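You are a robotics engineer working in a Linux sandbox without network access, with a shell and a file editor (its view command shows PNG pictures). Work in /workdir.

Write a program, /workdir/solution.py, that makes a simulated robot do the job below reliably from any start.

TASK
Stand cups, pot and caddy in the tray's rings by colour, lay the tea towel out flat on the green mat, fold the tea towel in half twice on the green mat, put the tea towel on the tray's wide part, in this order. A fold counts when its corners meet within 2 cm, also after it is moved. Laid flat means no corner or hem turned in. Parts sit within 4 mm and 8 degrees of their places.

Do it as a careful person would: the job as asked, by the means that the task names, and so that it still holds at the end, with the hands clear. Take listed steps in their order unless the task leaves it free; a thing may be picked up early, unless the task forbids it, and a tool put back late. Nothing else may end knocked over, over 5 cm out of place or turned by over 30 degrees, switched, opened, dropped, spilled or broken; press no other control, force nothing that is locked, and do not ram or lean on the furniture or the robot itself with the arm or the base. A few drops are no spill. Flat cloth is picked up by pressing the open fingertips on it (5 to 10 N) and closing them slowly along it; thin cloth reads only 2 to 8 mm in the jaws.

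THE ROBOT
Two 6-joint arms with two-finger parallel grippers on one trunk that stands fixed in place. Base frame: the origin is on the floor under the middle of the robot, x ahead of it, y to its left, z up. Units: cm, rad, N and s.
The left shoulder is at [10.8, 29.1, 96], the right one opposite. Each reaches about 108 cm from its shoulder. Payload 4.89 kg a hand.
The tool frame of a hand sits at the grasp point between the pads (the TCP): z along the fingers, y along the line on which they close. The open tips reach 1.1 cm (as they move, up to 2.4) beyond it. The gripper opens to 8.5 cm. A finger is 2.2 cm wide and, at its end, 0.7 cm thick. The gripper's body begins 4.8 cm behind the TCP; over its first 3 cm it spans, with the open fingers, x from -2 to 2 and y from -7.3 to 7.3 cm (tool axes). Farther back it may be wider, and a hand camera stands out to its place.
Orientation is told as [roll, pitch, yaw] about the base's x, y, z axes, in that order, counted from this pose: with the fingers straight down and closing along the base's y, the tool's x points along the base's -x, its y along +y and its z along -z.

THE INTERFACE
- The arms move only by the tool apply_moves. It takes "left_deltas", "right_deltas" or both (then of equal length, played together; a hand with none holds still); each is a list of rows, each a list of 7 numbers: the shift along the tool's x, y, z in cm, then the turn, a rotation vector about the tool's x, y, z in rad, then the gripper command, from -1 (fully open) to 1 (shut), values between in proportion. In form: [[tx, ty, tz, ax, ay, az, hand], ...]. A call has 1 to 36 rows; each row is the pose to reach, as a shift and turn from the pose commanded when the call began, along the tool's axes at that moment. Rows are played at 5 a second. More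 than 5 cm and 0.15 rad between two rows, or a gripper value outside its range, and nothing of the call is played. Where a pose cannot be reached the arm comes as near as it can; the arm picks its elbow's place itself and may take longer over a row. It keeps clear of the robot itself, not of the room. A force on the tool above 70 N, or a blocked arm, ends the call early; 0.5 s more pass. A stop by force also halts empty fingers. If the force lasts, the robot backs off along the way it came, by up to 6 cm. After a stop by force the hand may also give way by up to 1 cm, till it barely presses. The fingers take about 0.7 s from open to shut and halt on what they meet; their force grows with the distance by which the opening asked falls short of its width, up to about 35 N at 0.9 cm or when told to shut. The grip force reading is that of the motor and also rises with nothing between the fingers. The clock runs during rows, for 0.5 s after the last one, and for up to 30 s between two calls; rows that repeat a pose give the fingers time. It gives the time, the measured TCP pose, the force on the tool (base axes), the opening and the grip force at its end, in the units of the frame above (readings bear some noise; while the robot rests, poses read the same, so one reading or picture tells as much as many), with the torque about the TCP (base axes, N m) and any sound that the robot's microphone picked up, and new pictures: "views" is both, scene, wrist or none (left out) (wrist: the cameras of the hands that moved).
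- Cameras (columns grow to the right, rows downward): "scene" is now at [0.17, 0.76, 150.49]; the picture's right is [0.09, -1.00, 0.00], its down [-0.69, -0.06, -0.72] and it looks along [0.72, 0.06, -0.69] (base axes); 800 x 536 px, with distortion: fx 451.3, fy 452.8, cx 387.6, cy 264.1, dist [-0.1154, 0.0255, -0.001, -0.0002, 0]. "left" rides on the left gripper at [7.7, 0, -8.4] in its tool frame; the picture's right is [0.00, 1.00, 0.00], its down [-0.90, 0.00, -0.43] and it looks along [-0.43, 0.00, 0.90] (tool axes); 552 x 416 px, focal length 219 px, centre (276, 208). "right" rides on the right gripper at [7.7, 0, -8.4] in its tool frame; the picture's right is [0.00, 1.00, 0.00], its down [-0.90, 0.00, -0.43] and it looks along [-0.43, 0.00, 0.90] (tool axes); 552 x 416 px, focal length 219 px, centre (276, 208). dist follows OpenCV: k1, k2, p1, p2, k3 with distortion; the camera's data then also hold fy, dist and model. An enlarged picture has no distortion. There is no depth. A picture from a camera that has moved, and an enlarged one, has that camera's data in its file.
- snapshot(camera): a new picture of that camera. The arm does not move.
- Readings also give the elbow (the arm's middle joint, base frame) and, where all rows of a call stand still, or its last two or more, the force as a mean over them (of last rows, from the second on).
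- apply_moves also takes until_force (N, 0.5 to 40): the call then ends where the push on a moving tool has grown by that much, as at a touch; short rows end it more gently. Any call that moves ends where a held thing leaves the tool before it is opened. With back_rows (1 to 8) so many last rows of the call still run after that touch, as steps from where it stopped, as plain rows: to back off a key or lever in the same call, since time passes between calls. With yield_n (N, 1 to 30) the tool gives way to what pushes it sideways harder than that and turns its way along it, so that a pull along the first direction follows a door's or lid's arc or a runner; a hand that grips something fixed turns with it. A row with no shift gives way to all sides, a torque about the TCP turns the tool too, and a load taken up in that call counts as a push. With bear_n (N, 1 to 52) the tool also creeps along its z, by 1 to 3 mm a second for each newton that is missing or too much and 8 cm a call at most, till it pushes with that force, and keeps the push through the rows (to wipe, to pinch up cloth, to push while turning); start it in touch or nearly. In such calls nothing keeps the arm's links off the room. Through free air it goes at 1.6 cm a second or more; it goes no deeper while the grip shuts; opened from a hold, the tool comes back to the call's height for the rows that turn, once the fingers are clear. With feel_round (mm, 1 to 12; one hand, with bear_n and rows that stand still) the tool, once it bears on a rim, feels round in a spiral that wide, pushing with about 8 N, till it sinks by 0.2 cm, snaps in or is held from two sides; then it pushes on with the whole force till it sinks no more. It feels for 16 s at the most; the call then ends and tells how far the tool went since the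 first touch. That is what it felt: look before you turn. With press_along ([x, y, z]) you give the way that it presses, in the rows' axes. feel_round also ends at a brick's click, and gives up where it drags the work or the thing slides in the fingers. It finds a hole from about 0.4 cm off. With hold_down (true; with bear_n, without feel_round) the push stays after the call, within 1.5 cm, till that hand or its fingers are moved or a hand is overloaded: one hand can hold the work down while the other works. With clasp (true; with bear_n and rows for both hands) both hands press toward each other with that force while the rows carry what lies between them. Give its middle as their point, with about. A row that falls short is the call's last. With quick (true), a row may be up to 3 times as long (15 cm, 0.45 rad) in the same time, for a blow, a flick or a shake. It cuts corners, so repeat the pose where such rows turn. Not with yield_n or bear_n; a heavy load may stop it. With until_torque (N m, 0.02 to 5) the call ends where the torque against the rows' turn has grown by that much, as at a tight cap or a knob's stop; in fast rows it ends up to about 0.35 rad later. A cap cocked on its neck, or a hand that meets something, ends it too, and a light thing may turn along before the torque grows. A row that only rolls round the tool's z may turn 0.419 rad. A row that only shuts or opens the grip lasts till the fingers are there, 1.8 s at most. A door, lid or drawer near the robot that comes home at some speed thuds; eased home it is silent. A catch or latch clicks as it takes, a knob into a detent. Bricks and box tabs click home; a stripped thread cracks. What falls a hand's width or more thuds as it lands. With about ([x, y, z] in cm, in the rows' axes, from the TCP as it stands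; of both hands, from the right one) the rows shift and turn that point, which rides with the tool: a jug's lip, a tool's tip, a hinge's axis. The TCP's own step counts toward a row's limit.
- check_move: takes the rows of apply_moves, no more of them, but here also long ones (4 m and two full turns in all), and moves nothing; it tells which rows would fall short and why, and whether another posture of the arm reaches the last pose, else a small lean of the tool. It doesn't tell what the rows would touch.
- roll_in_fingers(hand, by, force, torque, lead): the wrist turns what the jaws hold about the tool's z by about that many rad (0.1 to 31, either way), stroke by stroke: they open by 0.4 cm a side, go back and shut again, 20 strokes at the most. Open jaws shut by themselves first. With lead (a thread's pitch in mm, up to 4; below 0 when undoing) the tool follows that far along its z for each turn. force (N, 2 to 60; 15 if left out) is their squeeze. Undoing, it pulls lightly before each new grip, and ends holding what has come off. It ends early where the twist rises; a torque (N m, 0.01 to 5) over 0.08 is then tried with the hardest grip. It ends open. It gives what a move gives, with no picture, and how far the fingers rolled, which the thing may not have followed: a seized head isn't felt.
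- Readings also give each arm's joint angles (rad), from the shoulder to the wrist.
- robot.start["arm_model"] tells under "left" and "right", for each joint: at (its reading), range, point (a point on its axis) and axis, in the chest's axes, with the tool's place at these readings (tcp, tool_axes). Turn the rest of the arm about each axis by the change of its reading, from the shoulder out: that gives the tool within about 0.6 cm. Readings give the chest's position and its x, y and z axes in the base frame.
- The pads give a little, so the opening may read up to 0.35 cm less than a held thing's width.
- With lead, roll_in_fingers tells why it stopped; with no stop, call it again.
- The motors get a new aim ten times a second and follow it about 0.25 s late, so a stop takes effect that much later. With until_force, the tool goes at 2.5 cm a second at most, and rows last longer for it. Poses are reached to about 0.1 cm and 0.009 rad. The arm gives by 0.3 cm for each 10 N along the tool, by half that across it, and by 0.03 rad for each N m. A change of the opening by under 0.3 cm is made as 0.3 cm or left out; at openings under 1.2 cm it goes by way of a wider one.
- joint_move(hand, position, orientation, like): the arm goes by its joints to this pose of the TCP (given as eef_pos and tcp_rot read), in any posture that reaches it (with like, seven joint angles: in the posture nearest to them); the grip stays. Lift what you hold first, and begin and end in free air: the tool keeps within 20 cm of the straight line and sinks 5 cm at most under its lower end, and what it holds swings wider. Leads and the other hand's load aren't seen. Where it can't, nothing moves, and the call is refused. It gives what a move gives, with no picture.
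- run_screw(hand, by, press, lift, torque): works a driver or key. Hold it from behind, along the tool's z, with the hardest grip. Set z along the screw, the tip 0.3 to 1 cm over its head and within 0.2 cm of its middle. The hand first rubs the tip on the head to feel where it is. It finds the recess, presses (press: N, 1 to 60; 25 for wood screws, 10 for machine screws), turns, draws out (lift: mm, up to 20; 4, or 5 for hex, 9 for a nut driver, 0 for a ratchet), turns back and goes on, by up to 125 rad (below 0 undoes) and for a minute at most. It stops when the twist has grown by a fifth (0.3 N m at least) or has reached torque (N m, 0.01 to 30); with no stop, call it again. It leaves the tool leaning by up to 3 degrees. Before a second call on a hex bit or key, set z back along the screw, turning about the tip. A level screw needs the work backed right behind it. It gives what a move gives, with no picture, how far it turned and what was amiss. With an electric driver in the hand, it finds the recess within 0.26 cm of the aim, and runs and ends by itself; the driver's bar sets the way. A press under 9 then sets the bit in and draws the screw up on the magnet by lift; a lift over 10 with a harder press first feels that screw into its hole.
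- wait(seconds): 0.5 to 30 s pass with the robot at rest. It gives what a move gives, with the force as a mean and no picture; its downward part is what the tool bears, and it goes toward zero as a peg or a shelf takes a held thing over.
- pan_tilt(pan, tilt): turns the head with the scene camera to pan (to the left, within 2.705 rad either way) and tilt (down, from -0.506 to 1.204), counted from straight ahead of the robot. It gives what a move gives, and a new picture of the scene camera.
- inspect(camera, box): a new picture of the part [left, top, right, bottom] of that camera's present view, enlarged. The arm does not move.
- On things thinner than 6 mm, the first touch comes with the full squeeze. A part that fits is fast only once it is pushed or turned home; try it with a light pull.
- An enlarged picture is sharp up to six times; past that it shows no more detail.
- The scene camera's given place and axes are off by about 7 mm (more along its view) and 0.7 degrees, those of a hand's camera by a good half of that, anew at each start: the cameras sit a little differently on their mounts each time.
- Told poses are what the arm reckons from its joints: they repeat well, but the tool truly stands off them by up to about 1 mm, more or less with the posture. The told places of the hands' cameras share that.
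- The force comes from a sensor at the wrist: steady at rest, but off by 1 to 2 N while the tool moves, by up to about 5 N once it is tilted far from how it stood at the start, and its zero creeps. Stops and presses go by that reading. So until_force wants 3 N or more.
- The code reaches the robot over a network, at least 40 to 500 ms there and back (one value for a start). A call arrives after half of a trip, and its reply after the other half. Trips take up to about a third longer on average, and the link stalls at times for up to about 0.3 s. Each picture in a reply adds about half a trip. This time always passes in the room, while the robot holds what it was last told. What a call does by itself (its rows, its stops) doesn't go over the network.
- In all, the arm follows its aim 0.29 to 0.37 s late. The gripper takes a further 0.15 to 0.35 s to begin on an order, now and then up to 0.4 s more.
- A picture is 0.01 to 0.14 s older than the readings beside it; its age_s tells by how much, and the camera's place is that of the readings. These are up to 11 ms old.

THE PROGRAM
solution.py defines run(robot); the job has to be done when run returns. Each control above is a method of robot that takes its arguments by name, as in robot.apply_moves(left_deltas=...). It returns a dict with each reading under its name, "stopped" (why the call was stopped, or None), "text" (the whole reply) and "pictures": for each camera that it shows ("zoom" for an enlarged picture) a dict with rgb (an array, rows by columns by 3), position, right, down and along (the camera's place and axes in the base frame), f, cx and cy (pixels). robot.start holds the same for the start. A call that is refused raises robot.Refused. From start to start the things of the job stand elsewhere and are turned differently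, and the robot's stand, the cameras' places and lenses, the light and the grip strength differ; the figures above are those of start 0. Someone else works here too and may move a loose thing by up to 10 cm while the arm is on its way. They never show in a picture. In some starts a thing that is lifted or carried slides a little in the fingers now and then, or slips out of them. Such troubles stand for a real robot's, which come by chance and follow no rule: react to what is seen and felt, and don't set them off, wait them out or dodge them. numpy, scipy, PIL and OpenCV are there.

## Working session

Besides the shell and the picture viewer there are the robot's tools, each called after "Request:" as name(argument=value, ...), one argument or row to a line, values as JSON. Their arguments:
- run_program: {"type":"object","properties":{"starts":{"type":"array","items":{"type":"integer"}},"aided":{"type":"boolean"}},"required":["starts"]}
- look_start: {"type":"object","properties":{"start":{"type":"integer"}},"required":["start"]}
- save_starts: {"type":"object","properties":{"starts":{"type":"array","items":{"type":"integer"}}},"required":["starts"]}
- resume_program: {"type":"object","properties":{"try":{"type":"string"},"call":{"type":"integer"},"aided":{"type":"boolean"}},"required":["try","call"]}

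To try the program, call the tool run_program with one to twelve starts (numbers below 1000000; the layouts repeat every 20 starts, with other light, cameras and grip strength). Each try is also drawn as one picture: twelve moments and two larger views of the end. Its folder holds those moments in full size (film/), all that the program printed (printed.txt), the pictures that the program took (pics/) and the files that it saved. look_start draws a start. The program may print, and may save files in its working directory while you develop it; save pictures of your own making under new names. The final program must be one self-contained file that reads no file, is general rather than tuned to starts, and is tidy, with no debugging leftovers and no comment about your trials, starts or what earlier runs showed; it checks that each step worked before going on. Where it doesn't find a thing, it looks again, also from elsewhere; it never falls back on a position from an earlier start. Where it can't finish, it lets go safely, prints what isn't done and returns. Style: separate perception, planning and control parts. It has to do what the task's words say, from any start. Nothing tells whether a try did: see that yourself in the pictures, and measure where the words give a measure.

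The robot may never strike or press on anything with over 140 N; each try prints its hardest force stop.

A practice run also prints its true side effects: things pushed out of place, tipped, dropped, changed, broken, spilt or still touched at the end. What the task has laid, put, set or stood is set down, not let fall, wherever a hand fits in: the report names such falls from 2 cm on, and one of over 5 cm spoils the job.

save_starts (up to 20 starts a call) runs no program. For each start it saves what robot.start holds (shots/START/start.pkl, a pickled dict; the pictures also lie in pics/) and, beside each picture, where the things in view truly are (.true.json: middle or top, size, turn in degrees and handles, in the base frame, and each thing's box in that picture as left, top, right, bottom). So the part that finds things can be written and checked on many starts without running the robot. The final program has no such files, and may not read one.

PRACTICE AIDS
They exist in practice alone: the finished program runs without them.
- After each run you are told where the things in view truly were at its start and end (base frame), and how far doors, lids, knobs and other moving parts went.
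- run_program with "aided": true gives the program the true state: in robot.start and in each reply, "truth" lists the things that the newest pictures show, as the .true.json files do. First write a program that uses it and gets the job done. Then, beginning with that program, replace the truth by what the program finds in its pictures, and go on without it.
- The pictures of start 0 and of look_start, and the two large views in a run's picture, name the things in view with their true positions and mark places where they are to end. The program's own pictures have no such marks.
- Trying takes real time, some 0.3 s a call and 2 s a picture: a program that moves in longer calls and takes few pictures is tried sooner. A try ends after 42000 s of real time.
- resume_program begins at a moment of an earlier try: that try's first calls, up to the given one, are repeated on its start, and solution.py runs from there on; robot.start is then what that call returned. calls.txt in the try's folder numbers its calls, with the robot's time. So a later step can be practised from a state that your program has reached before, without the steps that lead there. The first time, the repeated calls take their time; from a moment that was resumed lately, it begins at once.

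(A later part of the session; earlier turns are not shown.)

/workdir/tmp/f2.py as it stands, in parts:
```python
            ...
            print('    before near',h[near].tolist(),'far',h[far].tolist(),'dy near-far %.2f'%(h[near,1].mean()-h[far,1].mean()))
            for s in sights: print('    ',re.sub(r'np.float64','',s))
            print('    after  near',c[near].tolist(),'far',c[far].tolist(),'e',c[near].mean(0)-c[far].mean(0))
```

```bash
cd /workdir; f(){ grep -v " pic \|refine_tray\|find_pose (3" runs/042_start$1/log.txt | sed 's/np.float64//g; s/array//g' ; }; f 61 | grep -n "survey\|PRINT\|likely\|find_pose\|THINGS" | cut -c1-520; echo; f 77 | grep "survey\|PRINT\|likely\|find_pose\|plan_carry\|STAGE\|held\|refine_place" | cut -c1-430
```

```text
21:   > survey_tea_set cup [64.18 16.41 74.64] tilt 0 az 0 sc 0.82 err [-0.02  0.01  0.04] tilt 0 | cup [93.24 15.07 74.64] tilt 0 az 0 sc 0.79 err [ 0.04 -0.03  0.04] tilt 0 | pot [52.91 20.61 74.89] tilt 0 az 0 sc 0.57 err [-0.09 -0.09  0.09] tilt 0 | caddy [80.12 15.84 74.89] tilt 0 az 0 sc 0.90 err [-0.08 -0.06  0.09] tilt 0
30:PRINT Looking again: dev: DROP cup.
36:   > survey_tea_set cup [93.22 15.08 74.64] tilt 0 az 0 sc 0.80 err [ 0.02 -0.02  0.04] tilt 0 | cup [78.43 25.21 75.24] tilt 0 az 0 sc 0.58 err [ 0.13  0.11 -0.46] tilt 19 | pot [52.89 20.68 74.89] tilt 0 az 0 sc 0.53 err [-0.11 -0.02  0.09] tilt 0 | caddy [80.09 15.86 74.89] tilt 0 az 0 sc 0.91 err [-0.11 -0.04  0.09] tilt 0
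70:PRINT Looking again: dev: DROP caddy.
76:   > survey_tea_set cup [78.88 32.16 75.24] tilt 0 az 0 sc 0.86 err [-0.02  0.06  0.04] tilt 0 | cup [78.78 25.31 75.24] tilt 0 az 0 sc 0.64 err [ 0.48  0.21 -0.46] tilt 19 | pot [79.11 38.97 75.49] tilt 0 az 0 sc 0.81 err [0.01 0.07 0.09] tilt 0 | caddy [78.88 45.72 75.49] tilt 0 az 0 sc 0.77 err [-0.12 -0.08  0.09] tilt 0
77:THINGS DONE [('small tea cup', [78.3, 25.1, 75.7], 19), ('small tea cup', [78.9, 32.1, 75.2], 0), ('sugar pot', [79.1, 38.9, 75.4], 0), ('tea caddy', [79.0, 45.8, 75.4], 0)]
78:PRINT Done.

STAGE seat_tea_set after call 22
   > survey_tea_set cup [70.66  5.35 74.54] tilt 0 az 0 sc 0.81 err [ 0.16  0.05 -0.06] tilt 0 | cup [90.7   3.43 74.54] tilt 0 az 0 sc 0.69 err [ 0.2   0.03 -0.06] tilt 0 | pot [62.87  5.64 74.79] tilt 0 az 0 sc 0.66 err [ 0.17  0.04 -0.01] tilt 0 | caddy [81.26  3.58 74.79] tilt 0 az 0 sc 0.91 err [ 0.06  0.08 -0.01] tilt 0
   > plan_carry ('caddy', ([81.26,  3.58, 74.79]), ([106.47,  34.27,  75.39]), 0.0, ([1.24, 0.5 , 0.47, 0.31]))
   > refine_place caddy [81.26  3.57 74.79] tilt 0 az 0 sc 0.87 err [ 0.06  0.07 -0.01] tilt 0 shift [-0.01 -0.01  0.  ]
   > refine_held ('caddy [106.47  34.38  81.99] tilt 0 az -6 sc 0.77 err [ 0.07  0.08 -0.01] tilt 0', 'shift', ([-0.05,  0.14,  0.07]))
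   > refine_held ('caddy [106.52  34.18  77.22] tilt 0 az 174 sc 0.68 err [ 0.12 -0.02  0.02] tilt 0', 'shift', ([ 0.05, -0.15, -0.06]))
   > plan_carry ('pot', ([62.87,  5.64, 74.79]), ([99.59, 34.49, 75.39]), 0.0, ([0.94, 0.2 , 0.  , 0.  ]))
   > refine_place pot [62.87  5.66 74.79] tilt 0 az 0 sc 0.60 err [ 0.17  0.06 -0.01] tilt 0 shift [0.01 0.02 0.  ]
PRINT Looking again: dev: DROP pot.
   > find_likely pot [76.05 26.17 74.55] tilt 147 az 112 sc 0.68 err [ 0.05  0.07 -0.05] tilt 147 | pot [66.94 27.31 75.65] tilt 117 az -0 sc 0.44 err [-9.06  1.21  1.05] tilt 147 | pot [86.89 39.46 74.71] tilt 126 az -97 sc 0.40 err [10.89 13.36  0.11] tilt 147
   > find_pose (6, 'pot [76.07 26.17 74.51] tilt 149 az 108 sc 0.66 err [ 0.07  0.07 -0.09] tilt 147')
   > survey_tea_set cup [70.66  5.32 74.54] tilt 0 az 0 sc 0.79 err [ 0.16  0.02 -0.06] tilt 0 | cup [90.7   3.42 74.54] tilt 0 az 0 sc 0.74 err [ 0.2   0.02 -0.06] tilt 0 | caddy [106.65  34.44  75.39] tilt 0 az 0 sc 0.68 err [ 0.45  0.14 -0.01] tilt 0 | pot [76.07 26.17 74.51] tilt 149 az 108 sc 0.66 err [ 0.07  0.07 -0.09] tilt 147
   > plan_carry ('pot', ([76.07, 26.17, 74.51]), ([99.65, 34.46, 75.39]), 0.0, None)
STAGE make_way after call 59
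   > plan_carry ('pot', ([76.07, 26.17, 74.51]), ([ 68.1 , -10.19,  74.79]), 0.0, None)
   > plan_carry ('pot', ([76.07, 26.17, 74.51]), ([ 68.1 , -10.19,  74.66]), 1.6, ([ 1.36, -1.9 , -1.26, -0.7 ]))
   > refine_place pot [76.11 26.06 74.51] tilt 149 az 108 sc 0.70 err [ 0.11 -0.04 -0.09] tilt 147 shift [ 0.04 -0.1   0.  ]
   > find_likely pot [67.95 -9.92 74.64] tilt 93 az 142 sc 0.67 err [ 0.05  0.08 -0.06] tilt 92 | pot [106.17  40.62  75.33] tilt 86 az 83 sc 0.37 err [38.27 50.62  0.63] tilt 92 | pot [63.99 32.36 76.31] tilt 58 az 16 sc 0.37 err [-3.91 42.36  1.61] tilt 92
   > find_pose (6, 'pot [67.96 -9.92 74.65] tilt 93 az 142 sc 0.65 err [ 0.06  0.08 -0.05] tilt 92')
   > survey_tea_set cup [70.65  5.33 74.54] tilt 0 az 0 sc 0.80 err [ 0.15  0.03 -0.06] tilt 0 | cup [90.69  3.4  74.54] tilt 0 az 0 sc 0.71 err [ 0.19 -0.   -0.06] tilt 0 | caddy [106.36  34.27  75.39] tilt 0 az 0 sc 0.75 err [ 0.16 -0.03 -0.01] tilt 0 | pot [67.96 -9.92 74.65] tilt 93 az 142 sc 0.65 err [ 0.06  0.08 -0.05] tilt 92
   > plan_carry ('pot', ([67.96, -9.92, 74.65]), ([99.65, 34.45, 75.39]), 0.0, ([ 1.93, -0.8 , -0.66, -2.67]))
   > refine_place pot [67.95 -9.95 74.65] tilt 93 az 142 sc 0.87 err [ 0.05  0.05 -0.05] tilt 92 shift [-0.   -0.03  0.  ]
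   > refine_held ('pot [99.86 34.6  82.02] tilt 1 az -149 sc 0.84 err [0.16 0.1  0.02] tilt 0', 'shift', ([0.17, 0.14, 0.01]))
   > refine_held ('pot [99.68 34.5  77.27] tilt 0 az -175 sc 0.91 err [0.18 0.1  0.07] tilt 1', 'shift', ([ 0.  , -0.  , -0.01]))
   > plan_carry ('cup', ([70.65,  5.33, 74.54]), ([92.89, 34.71, 75.14]), 0.0, ([0.89, 0.  , 0.  , 0.  ]))
   > plan_carry ('cup', ([90.69,  3.4 , 74.54]), ([92.89, 34.71, 75.14]), 0.0, ([0.94, 0.2 , 0.  , 0.  ]))
   > refine_place cup [70.57  5.35 74.54] tilt 0 az 0 sc 0.83 err [ 0.07  0.05 -0.06] tilt 0 shift [-0.08  0.02  0.  ]
PRINT Looking again: dev: DROP cup.
   > find_likely cup [82.44 20.24 75.14] tilt 0 az 0 sc 0.47 err [ 0.64  0.34 -1.46] tilt 0
   > find_pose (6, 'cup [82.21 20.05 75.14] tilt 0 az 0 sc 0.56 err [ 0.41  0.15 -1.46] tilt 0')
   > survey_tea_set cup [90.71  3.42 74.54] tilt 0 az 0 sc 0.74 err [ 0.21  0.02 -0.06] tilt 0 | pot [99.77 34.52 75.39] tilt 0 az 0 sc 0.83 err [ 0.27  0.12 -0.01] tilt 0 | caddy [106.39  34.29  75.39] tilt 0 az 0 sc 0.60 err [ 0.19 -0.01 -0.01] tilt 0 | cup [82.21 20.05 75.14] tilt 0 az 0 sc 0.56 err [ 0.41  0.15 -1.46] tilt 0
   > plan_carry ('cup', ([90.71,  3.42, 74.54]), ([92.87, 34.68, 75.14]), 0.0, ([0.94, 0.2 , 0.  , 0.  ]))
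   > plan_carry ('cup', ([82.21, 20.05, 75.14]), ([92.87, 34.68, 75.14]), 0.0, ([0.89, 0.  , 0.  , 0.  ]))
   > refine_place cup [82.74 19.99 75.14] tilt 0 az 0 sc 0.65 err [ 0.94  0.09 -1.46] tilt 0 shift [ 0.52 -0.06  0.  ]
PRINT Looking again: dev: DROP cup.
   > find_likely cup [94.19 35.92 75.56] tilt 58 az 73 sc 0.65 err [ 0.59  0.32 -0.14] tilt 64
   > find_pose (6, 'cup [93.67 35.52 75.72] tilt 66 az 71 sc 0.71 err [ 0.07 -0.08  0.02] tilt 64')
   > survey_tea_set cup [90.68  3.41 74.54] tilt 0 az 0 sc 0.75 err [ 0.18  0.01 -0.06] tilt 0 | pot [99.75 34.49 75.39] tilt 0 az 0 sc 0.63 err [ 0.25  0.09 -0.01] tilt 0 | caddy [106.38  34.27  75.39] tilt 0 az 0 sc 0.62 err [ 0.18 -0.03 -0.01] tilt 0 | cup [93.67 35.52 75.72] tilt 66 az 71 sc 0.71 err [ 0.07 -0.08  0.02] tilt 64
   > plan_carry ('cup', ([90.68,  3.41, 74.54]), ([92.86, 34.67, 75.14]), 0.0, None)
   > plan_carry ('cup', ([93.67, 35.52, 75.72]), ([92.86, 34.67, 75.14]), 0.0, None)
STAGE make_way after call 137
   > plan_carry ('cup', ([93.67, 35.52, 75.72]), ([68.1 , -4.19, 74.54]), 0.0, None)
   > plan_carry ('cup', ([93.67, 35.52, 75.72]), ([68.1 , -4.19, 74.74]), 1.6, None)
   > plan_carry ('pot', ([99.75, 34.49, 75.39]), ([68.1 , -4.19, 74.79]), 0.0, ([ 0.95,  0.2 , -0.16, -0.16]))
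   > refine_place pot [99.71 34.46 75.39] tilt 0 az 0 sc 0.83 err [ 0.21  0.06 -0.01] tilt 0 shift [-0.03 -0.02  0.  ]
   > find_likely cup [93.77 35.64 75.65] tilt 71 az 70 sc 0.62 err [ 0.17  0.04 -0.05] tilt 64 | cup [102.78 -24.92  75.25] tilt 36 az -9 sc 0.56 err [ 12.28 -28.32   0.65] tilt 0
   > find_pose (6, 'cup [93.66 35.57 75.75] tilt 68 az 70 sc 0.69 err [ 0.06 -0.03  0.05] tilt 64')
   > survey_tea_set cup [90.69  3.4  74.54] tilt 0 az 0 sc 0.73 err [ 0.19  0.   -0.06] tilt 0 | pot [67.98 -4.15 74.79] tilt 0 az 0 sc 0.82 err [ 0.08  0.05 -0.01] tilt 0 | caddy [106.59  34.36  75.39] tilt 0 az 0 sc 0.73 err [ 0.39  0.06 -0.01] tilt 0 | cup [93.66 35.57 75.75] tilt 68 az 70 sc 0.69 err [ 0.06 -0.03  0.05] tilt 64
   > plan_carry ('pot', ([67.98, -4.15, 74.79]), ([99.66, 34.49, 75.39]), 0.0, ([ 0.99,  0.2 , -0.16, -0.16]))
   > refine_place pot [68.02 -4.11 74.79] tilt 0 az 0 sc 0.89 err [ 0.12  0.09 -0.01] tilt 0 shift [0.05 0.04 0.  ]
   > refine_held ('pot [99.52 34.78 82.03] tilt 1 az 172 sc 0.53 err [0.22 0.08 0.03] tilt 1', 'shift', ([ 0.01,  0.09, -0.06]))
   > refine_held ('pot [100.68  34.33  77.24] tilt 43 az -9 sc 0.57 err [ 1.28 -0.07 -0.06] tilt 0', 'shift', ([ 1.1 , -0.12, -0.  ]))
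   > refine_held ('pot [97.47 34.87 73.69] tilt 40 az -9 sc 0.22 err [-1.43  0.47 -2.91] tilt 18', 'shift', ([-2.12,  0.45, -3.54]))
PRINT Looking again: the pot does not go into its ring.
   > find_likely cup [92.05 35.36 75.77] tilt 67 az 78 sc 0.60 err [-0.05 -0.04  0.17] tilt 64 | cup [100.43  -1.21  76.7 ] tilt 85 az 90 sc 0.34 err [ 9.93 -4.61  2.1 ] tilt 0 | cup [86.28 -1.23 74.14] tilt 78 az 91 sc 0.33 err [-4.22 -4.63 -0.46] tilt 0
   > find_pose (6, 'cup [92.1  35.4  75.72] tilt 66 az 78 sc 0.76 err [-0.    0.    0.12] tilt 64')
   > survey_tea_set cup [90.71  3.41 74.54] tilt 0 az 0 sc 0.73 err [ 0.21  0.01 -0.06] tilt 0 | pot [69.5  -3.9  74.79] tilt 0 az 0 sc 0.83 err [ 0.1  -0.   -0.01] tilt 0 | caddy [105.93  34.37  75.39] tilt 0 az 0 sc 0.66 err [ 0.13 -0.03 -0.01] tilt 0 | cup [92.1  35.4  75.72] tilt 66 az 78 sc 0.76 err [-0.    0.    0.12] tilt 64
   > plan_carry ('pot', ([69.5 , -3.9 , 74.79]), ([99.21, 34.56, 75.39]), 0.0, ([0.94, 0.2 , 0.  , 0.  ]))
   > refine_place pot [69.52 -3.9  74.79] tilt 0 az 0 sc 0.89 err [ 0.12 -0.   -0.01] tilt 0 shift [0.02 0.   0.  ]
   > refine_held ('pot [99.37 34.55 82.11] tilt 0 az 166 sc 0.59 err [0.07 0.05 0.01] tilt 1', 'shift', ([0.  , 0.04, 0.05]))
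   > refine_held ('pot [99.18 34.47 75.65] tilt 0 az 63 sc 0.49 err [ 0.08 -0.03 -1.65] tilt 0', 'shift', ([ 0.  , -0.06, -1.64]))
   > plan_carry ('cup', ([90.71,  3.41, 74.54]), ([92.35, 34.71, 75.14]), 0.0, None)
   > plan_carry ('cup', ([92.1 , 35.4 , 75.72]), ([92.35, 34.71, 75.14]), 0.0, ([ 4.27, -1.1 , -2.25, -2.51]))
   > refine_place cup [92.16 35.57 75.72] tilt 66 az 78 sc 0.88 err [0.06 0.17 0.12] tilt 64 shift [0.07 0.17 0.  ]
   > refine_held ('cup [93.91 35.78 80.99] tilt 45 az -144 sc 0.89 err [ 1.51  1.08 -0.51] tilt 3', 'shift', ([ 1.49,  1.12, -0.76]))
   > refine_held ('cup [92.39 34.81 77.46] tilt 0 az -113 sc 0.82 err [ 0.79  0.61 -1.24] tilt 41', 'shift', ([-0.01,  0.01,  0.42]))
   > plan_carry ('cup', ([90.71,  3.41, 74.54]), ([85.56, 34.98, 75.14]), 0.0, ([0.94, 0.2 , 0.  , 0.  ]))
   > refine_place cup [90.57  3.42 74.54] tilt 0 az 0 sc 0.82 err [ 0.07  0.02 -0.06] tilt 0 shift [-0.14  0.    0.  ]
   > refine_held ('cup [85.6  35.05 81.9 ] tilt 0 az -45 sc 0.60 err [0.1  0.15 0.1 ] tilt 1', 'shift', ([0.  , 0.06, 0.11]))
   > refine_held ('cup [85.61 34.88 76.98] tilt 0 az 122 sc 0.61 err [ 0.11  0.08 -0.02] tilt 2', 'shift', ([ 0.  , -0.06, -0.02]))
   > find_likely cup [91.71 34.17 76.  ] tilt 39 az 37 sc 0.65 err [0.21 0.07 0.  ] tilt 39
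   > find_pose (6, 'cup [91.53 34.12 76.06] tilt 42 az 36 sc 0.71 err [0.03 0.02 0.06] tilt 39')
   > survey_tea_set cup [85.7  34.94 75.14] tilt 0 az 0 sc 0.82 err [ 0.2   0.04 -0.06] tilt 0 | pot [99.33 34.59 75.39] tilt 0 az 0 sc 0.62 err [ 0.23  0.09 -0.01] tilt 0 | caddy [105.94  34.39  75.39] tilt 0 az 0 sc 0.63 err [ 0.14 -0.01 -0.01] tilt 0 | cup [91.53 34.12 76.06] tilt 42 az 36 sc 0.71 err [0.03 0.02 0.06] tilt 39
   > plan_carry ('cup', ([91.53, 34.12, 76.06]), ([92.42, 34.74, 75.14]), 0.0, ([1.44, 0.5 , 0.31, 0.16]))
   > refine_place cup [91.48 34.12 76.06] tilt 42 az 36 sc 0.73 err [-0.02  0.02  0.06] tilt 39 shift [-0.05  0.01  0.  ]
   > refine_held ('cup [92.4  34.86 81.84] tilt 0 az 78 sc 0.64 err [-0.2   0.06  0.04] tilt 3', 'shift', ([-0.02,  0.1 , -0.01]))
   > refine_held ('cup [94.18 35.09 77.12] tilt 7 az 9 sc 0.64 err [1.58 0.29 0.22] tilt 3', 'shift', ([1.73, 0.28, 0.2 ]))
   > refine_held ('cup [92.3  34.66 76.81] tilt 0 az 122 sc 0.80 err [1.8  0.26 0.21] tilt 3', 'shift', ([ 0.03, -0.17,  0.19]))
PRINT Looking again: the cup does not go into its ring.
   > find_likely cup [103.53 -27.18  74.46] tilt 37 az -5 sc 0.62 err [ 11.83 -62.98  -1.14] tilt 66 | cup [91.72 35.78 75.68] tilt 69 az 40 sc 0.59 err [ 0.02 -0.02  0.08] tilt 66
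   > find_pose (6, 'cup [102.2  -28.45  74.54] tilt 0 az 0 sc 0.05 err [ 10.5  -64.25  -1.06] tilt 66')
   > find_pose (6, 'cup [91.73 35.83 75.64] tilt 69 az 39 sc 0.68 err [0.03 0.03 0.04] tilt 66')
   > survey_tea_set cup [84.85 34.85 75.14] tilt 0 az 0 sc 0.84 err [ 0.15  0.05 -0.06] tilt 0 | pot [98.74 34.7  75.39] tilt 0 az 0 sc 0.76 err [ 0.24  0.1  -0.01] tilt 0 | caddy [105.25  34.55  75.39] tilt 0 az 0 sc 0.66 err [ 0.05 -0.05 -0.01] tilt 0 | cup [91.73 35.83 75.64] tilt 69 az 39 sc 0.68 err [0.03 0.03 0.04] tilt 66
   > plan_carry ('cup', ([91.73, 35.83, 75.64]), ([91.76, 34.78, 75.14]), 0.0, ([2.81, 0.9 , 0.21, 0.  ]))
   > refine_place cup [91.65 35.84 75.64] tilt 69 az 39 sc 0.55 err [-0.05  0.04  0.04] tilt 66 shift [-0.08  0.01  0.  ]
   > refine_held ('cup [91.68 34.84 81.71] tilt 0 az -180 sc 0.84 err [-0.12  0.04 -0.09] tilt 3', 'shift', ([-0.  ,  0.14, -0.05]))
   > refine_held ('cup [91.71 34.6  77.  ] tilt 0 az 163 sc 0.33 err [-0.09 -0.2  -0.1 ] tilt 3', 'shift', ([-0.  , -0.27, -0.02]))
   > find_likely pot [108.06  42.13  74.51] tilt 67 az 105 sc 0.38 err [ 9.46  7.23 -0.89] tilt 0 | pot [109.32  46.26  74.79] tilt 0 az 0 sc 0.35 err [10.72 11.36 -0.61] tilt 0
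   > find_pose (6, 'pot [107.19  41.63  75.02] tilt 69 az 108 sc 0.34 err [ 8.59  6.73 -0.38] tilt 0')
    tea_set = survey_tea_set(rig, table, attempt, tea_set)
  File "solution.py", line 2363, in survey_tea_set
```

```bash
cd /workdir; ls; wc -l src/*.py; cat build.sh
```

```text
build.sh
exp
old
pics
runs
shots
solution.py
src
start0
tmp
    16 src/00_head.py
   195 src/10_geometry.py
   144 src/20_camera.py
   131 src/22_mat.py
   132 src/24_outlines.py
   353 src/26_things.py
   191 src/30_towel.py
   122 src/40_reach.py
   190 src/42_grasps.py
   151 src/44_pinches.py
    87 src/45_strokes.py
   110 src/46_tracks.py
    84 src/47_tow.py
   149 src/60_rig.py
   119 src/62_cloth.py
   108 src/70_table.py
   225 src/72_tea_set.py
   116 src/74_towel.py
   112 src/75_flat.py
   164 src/76_folds.py
    34 src/90_run.py
  2933 total
#!/bin/bash
# ./build.sh -> final solution.py ; ./build.sh dev [extra.py] -> with logging wrapper
cd /workdir
cat src/*.py > solution.py
if [ "$1" = dev ]; then
  sed '/^#EXTRA#/,$d' exp/dev.py >> solution.py
  shift; for f in "$@"; do cat "$f" >> solution.py; done
  sed '1,/^#EXTRA#/d' exp/dev.py >> solution.py
fi
python3 -m py_compile solution.py && wc -l solution.py; rm -rf __pycache__
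```

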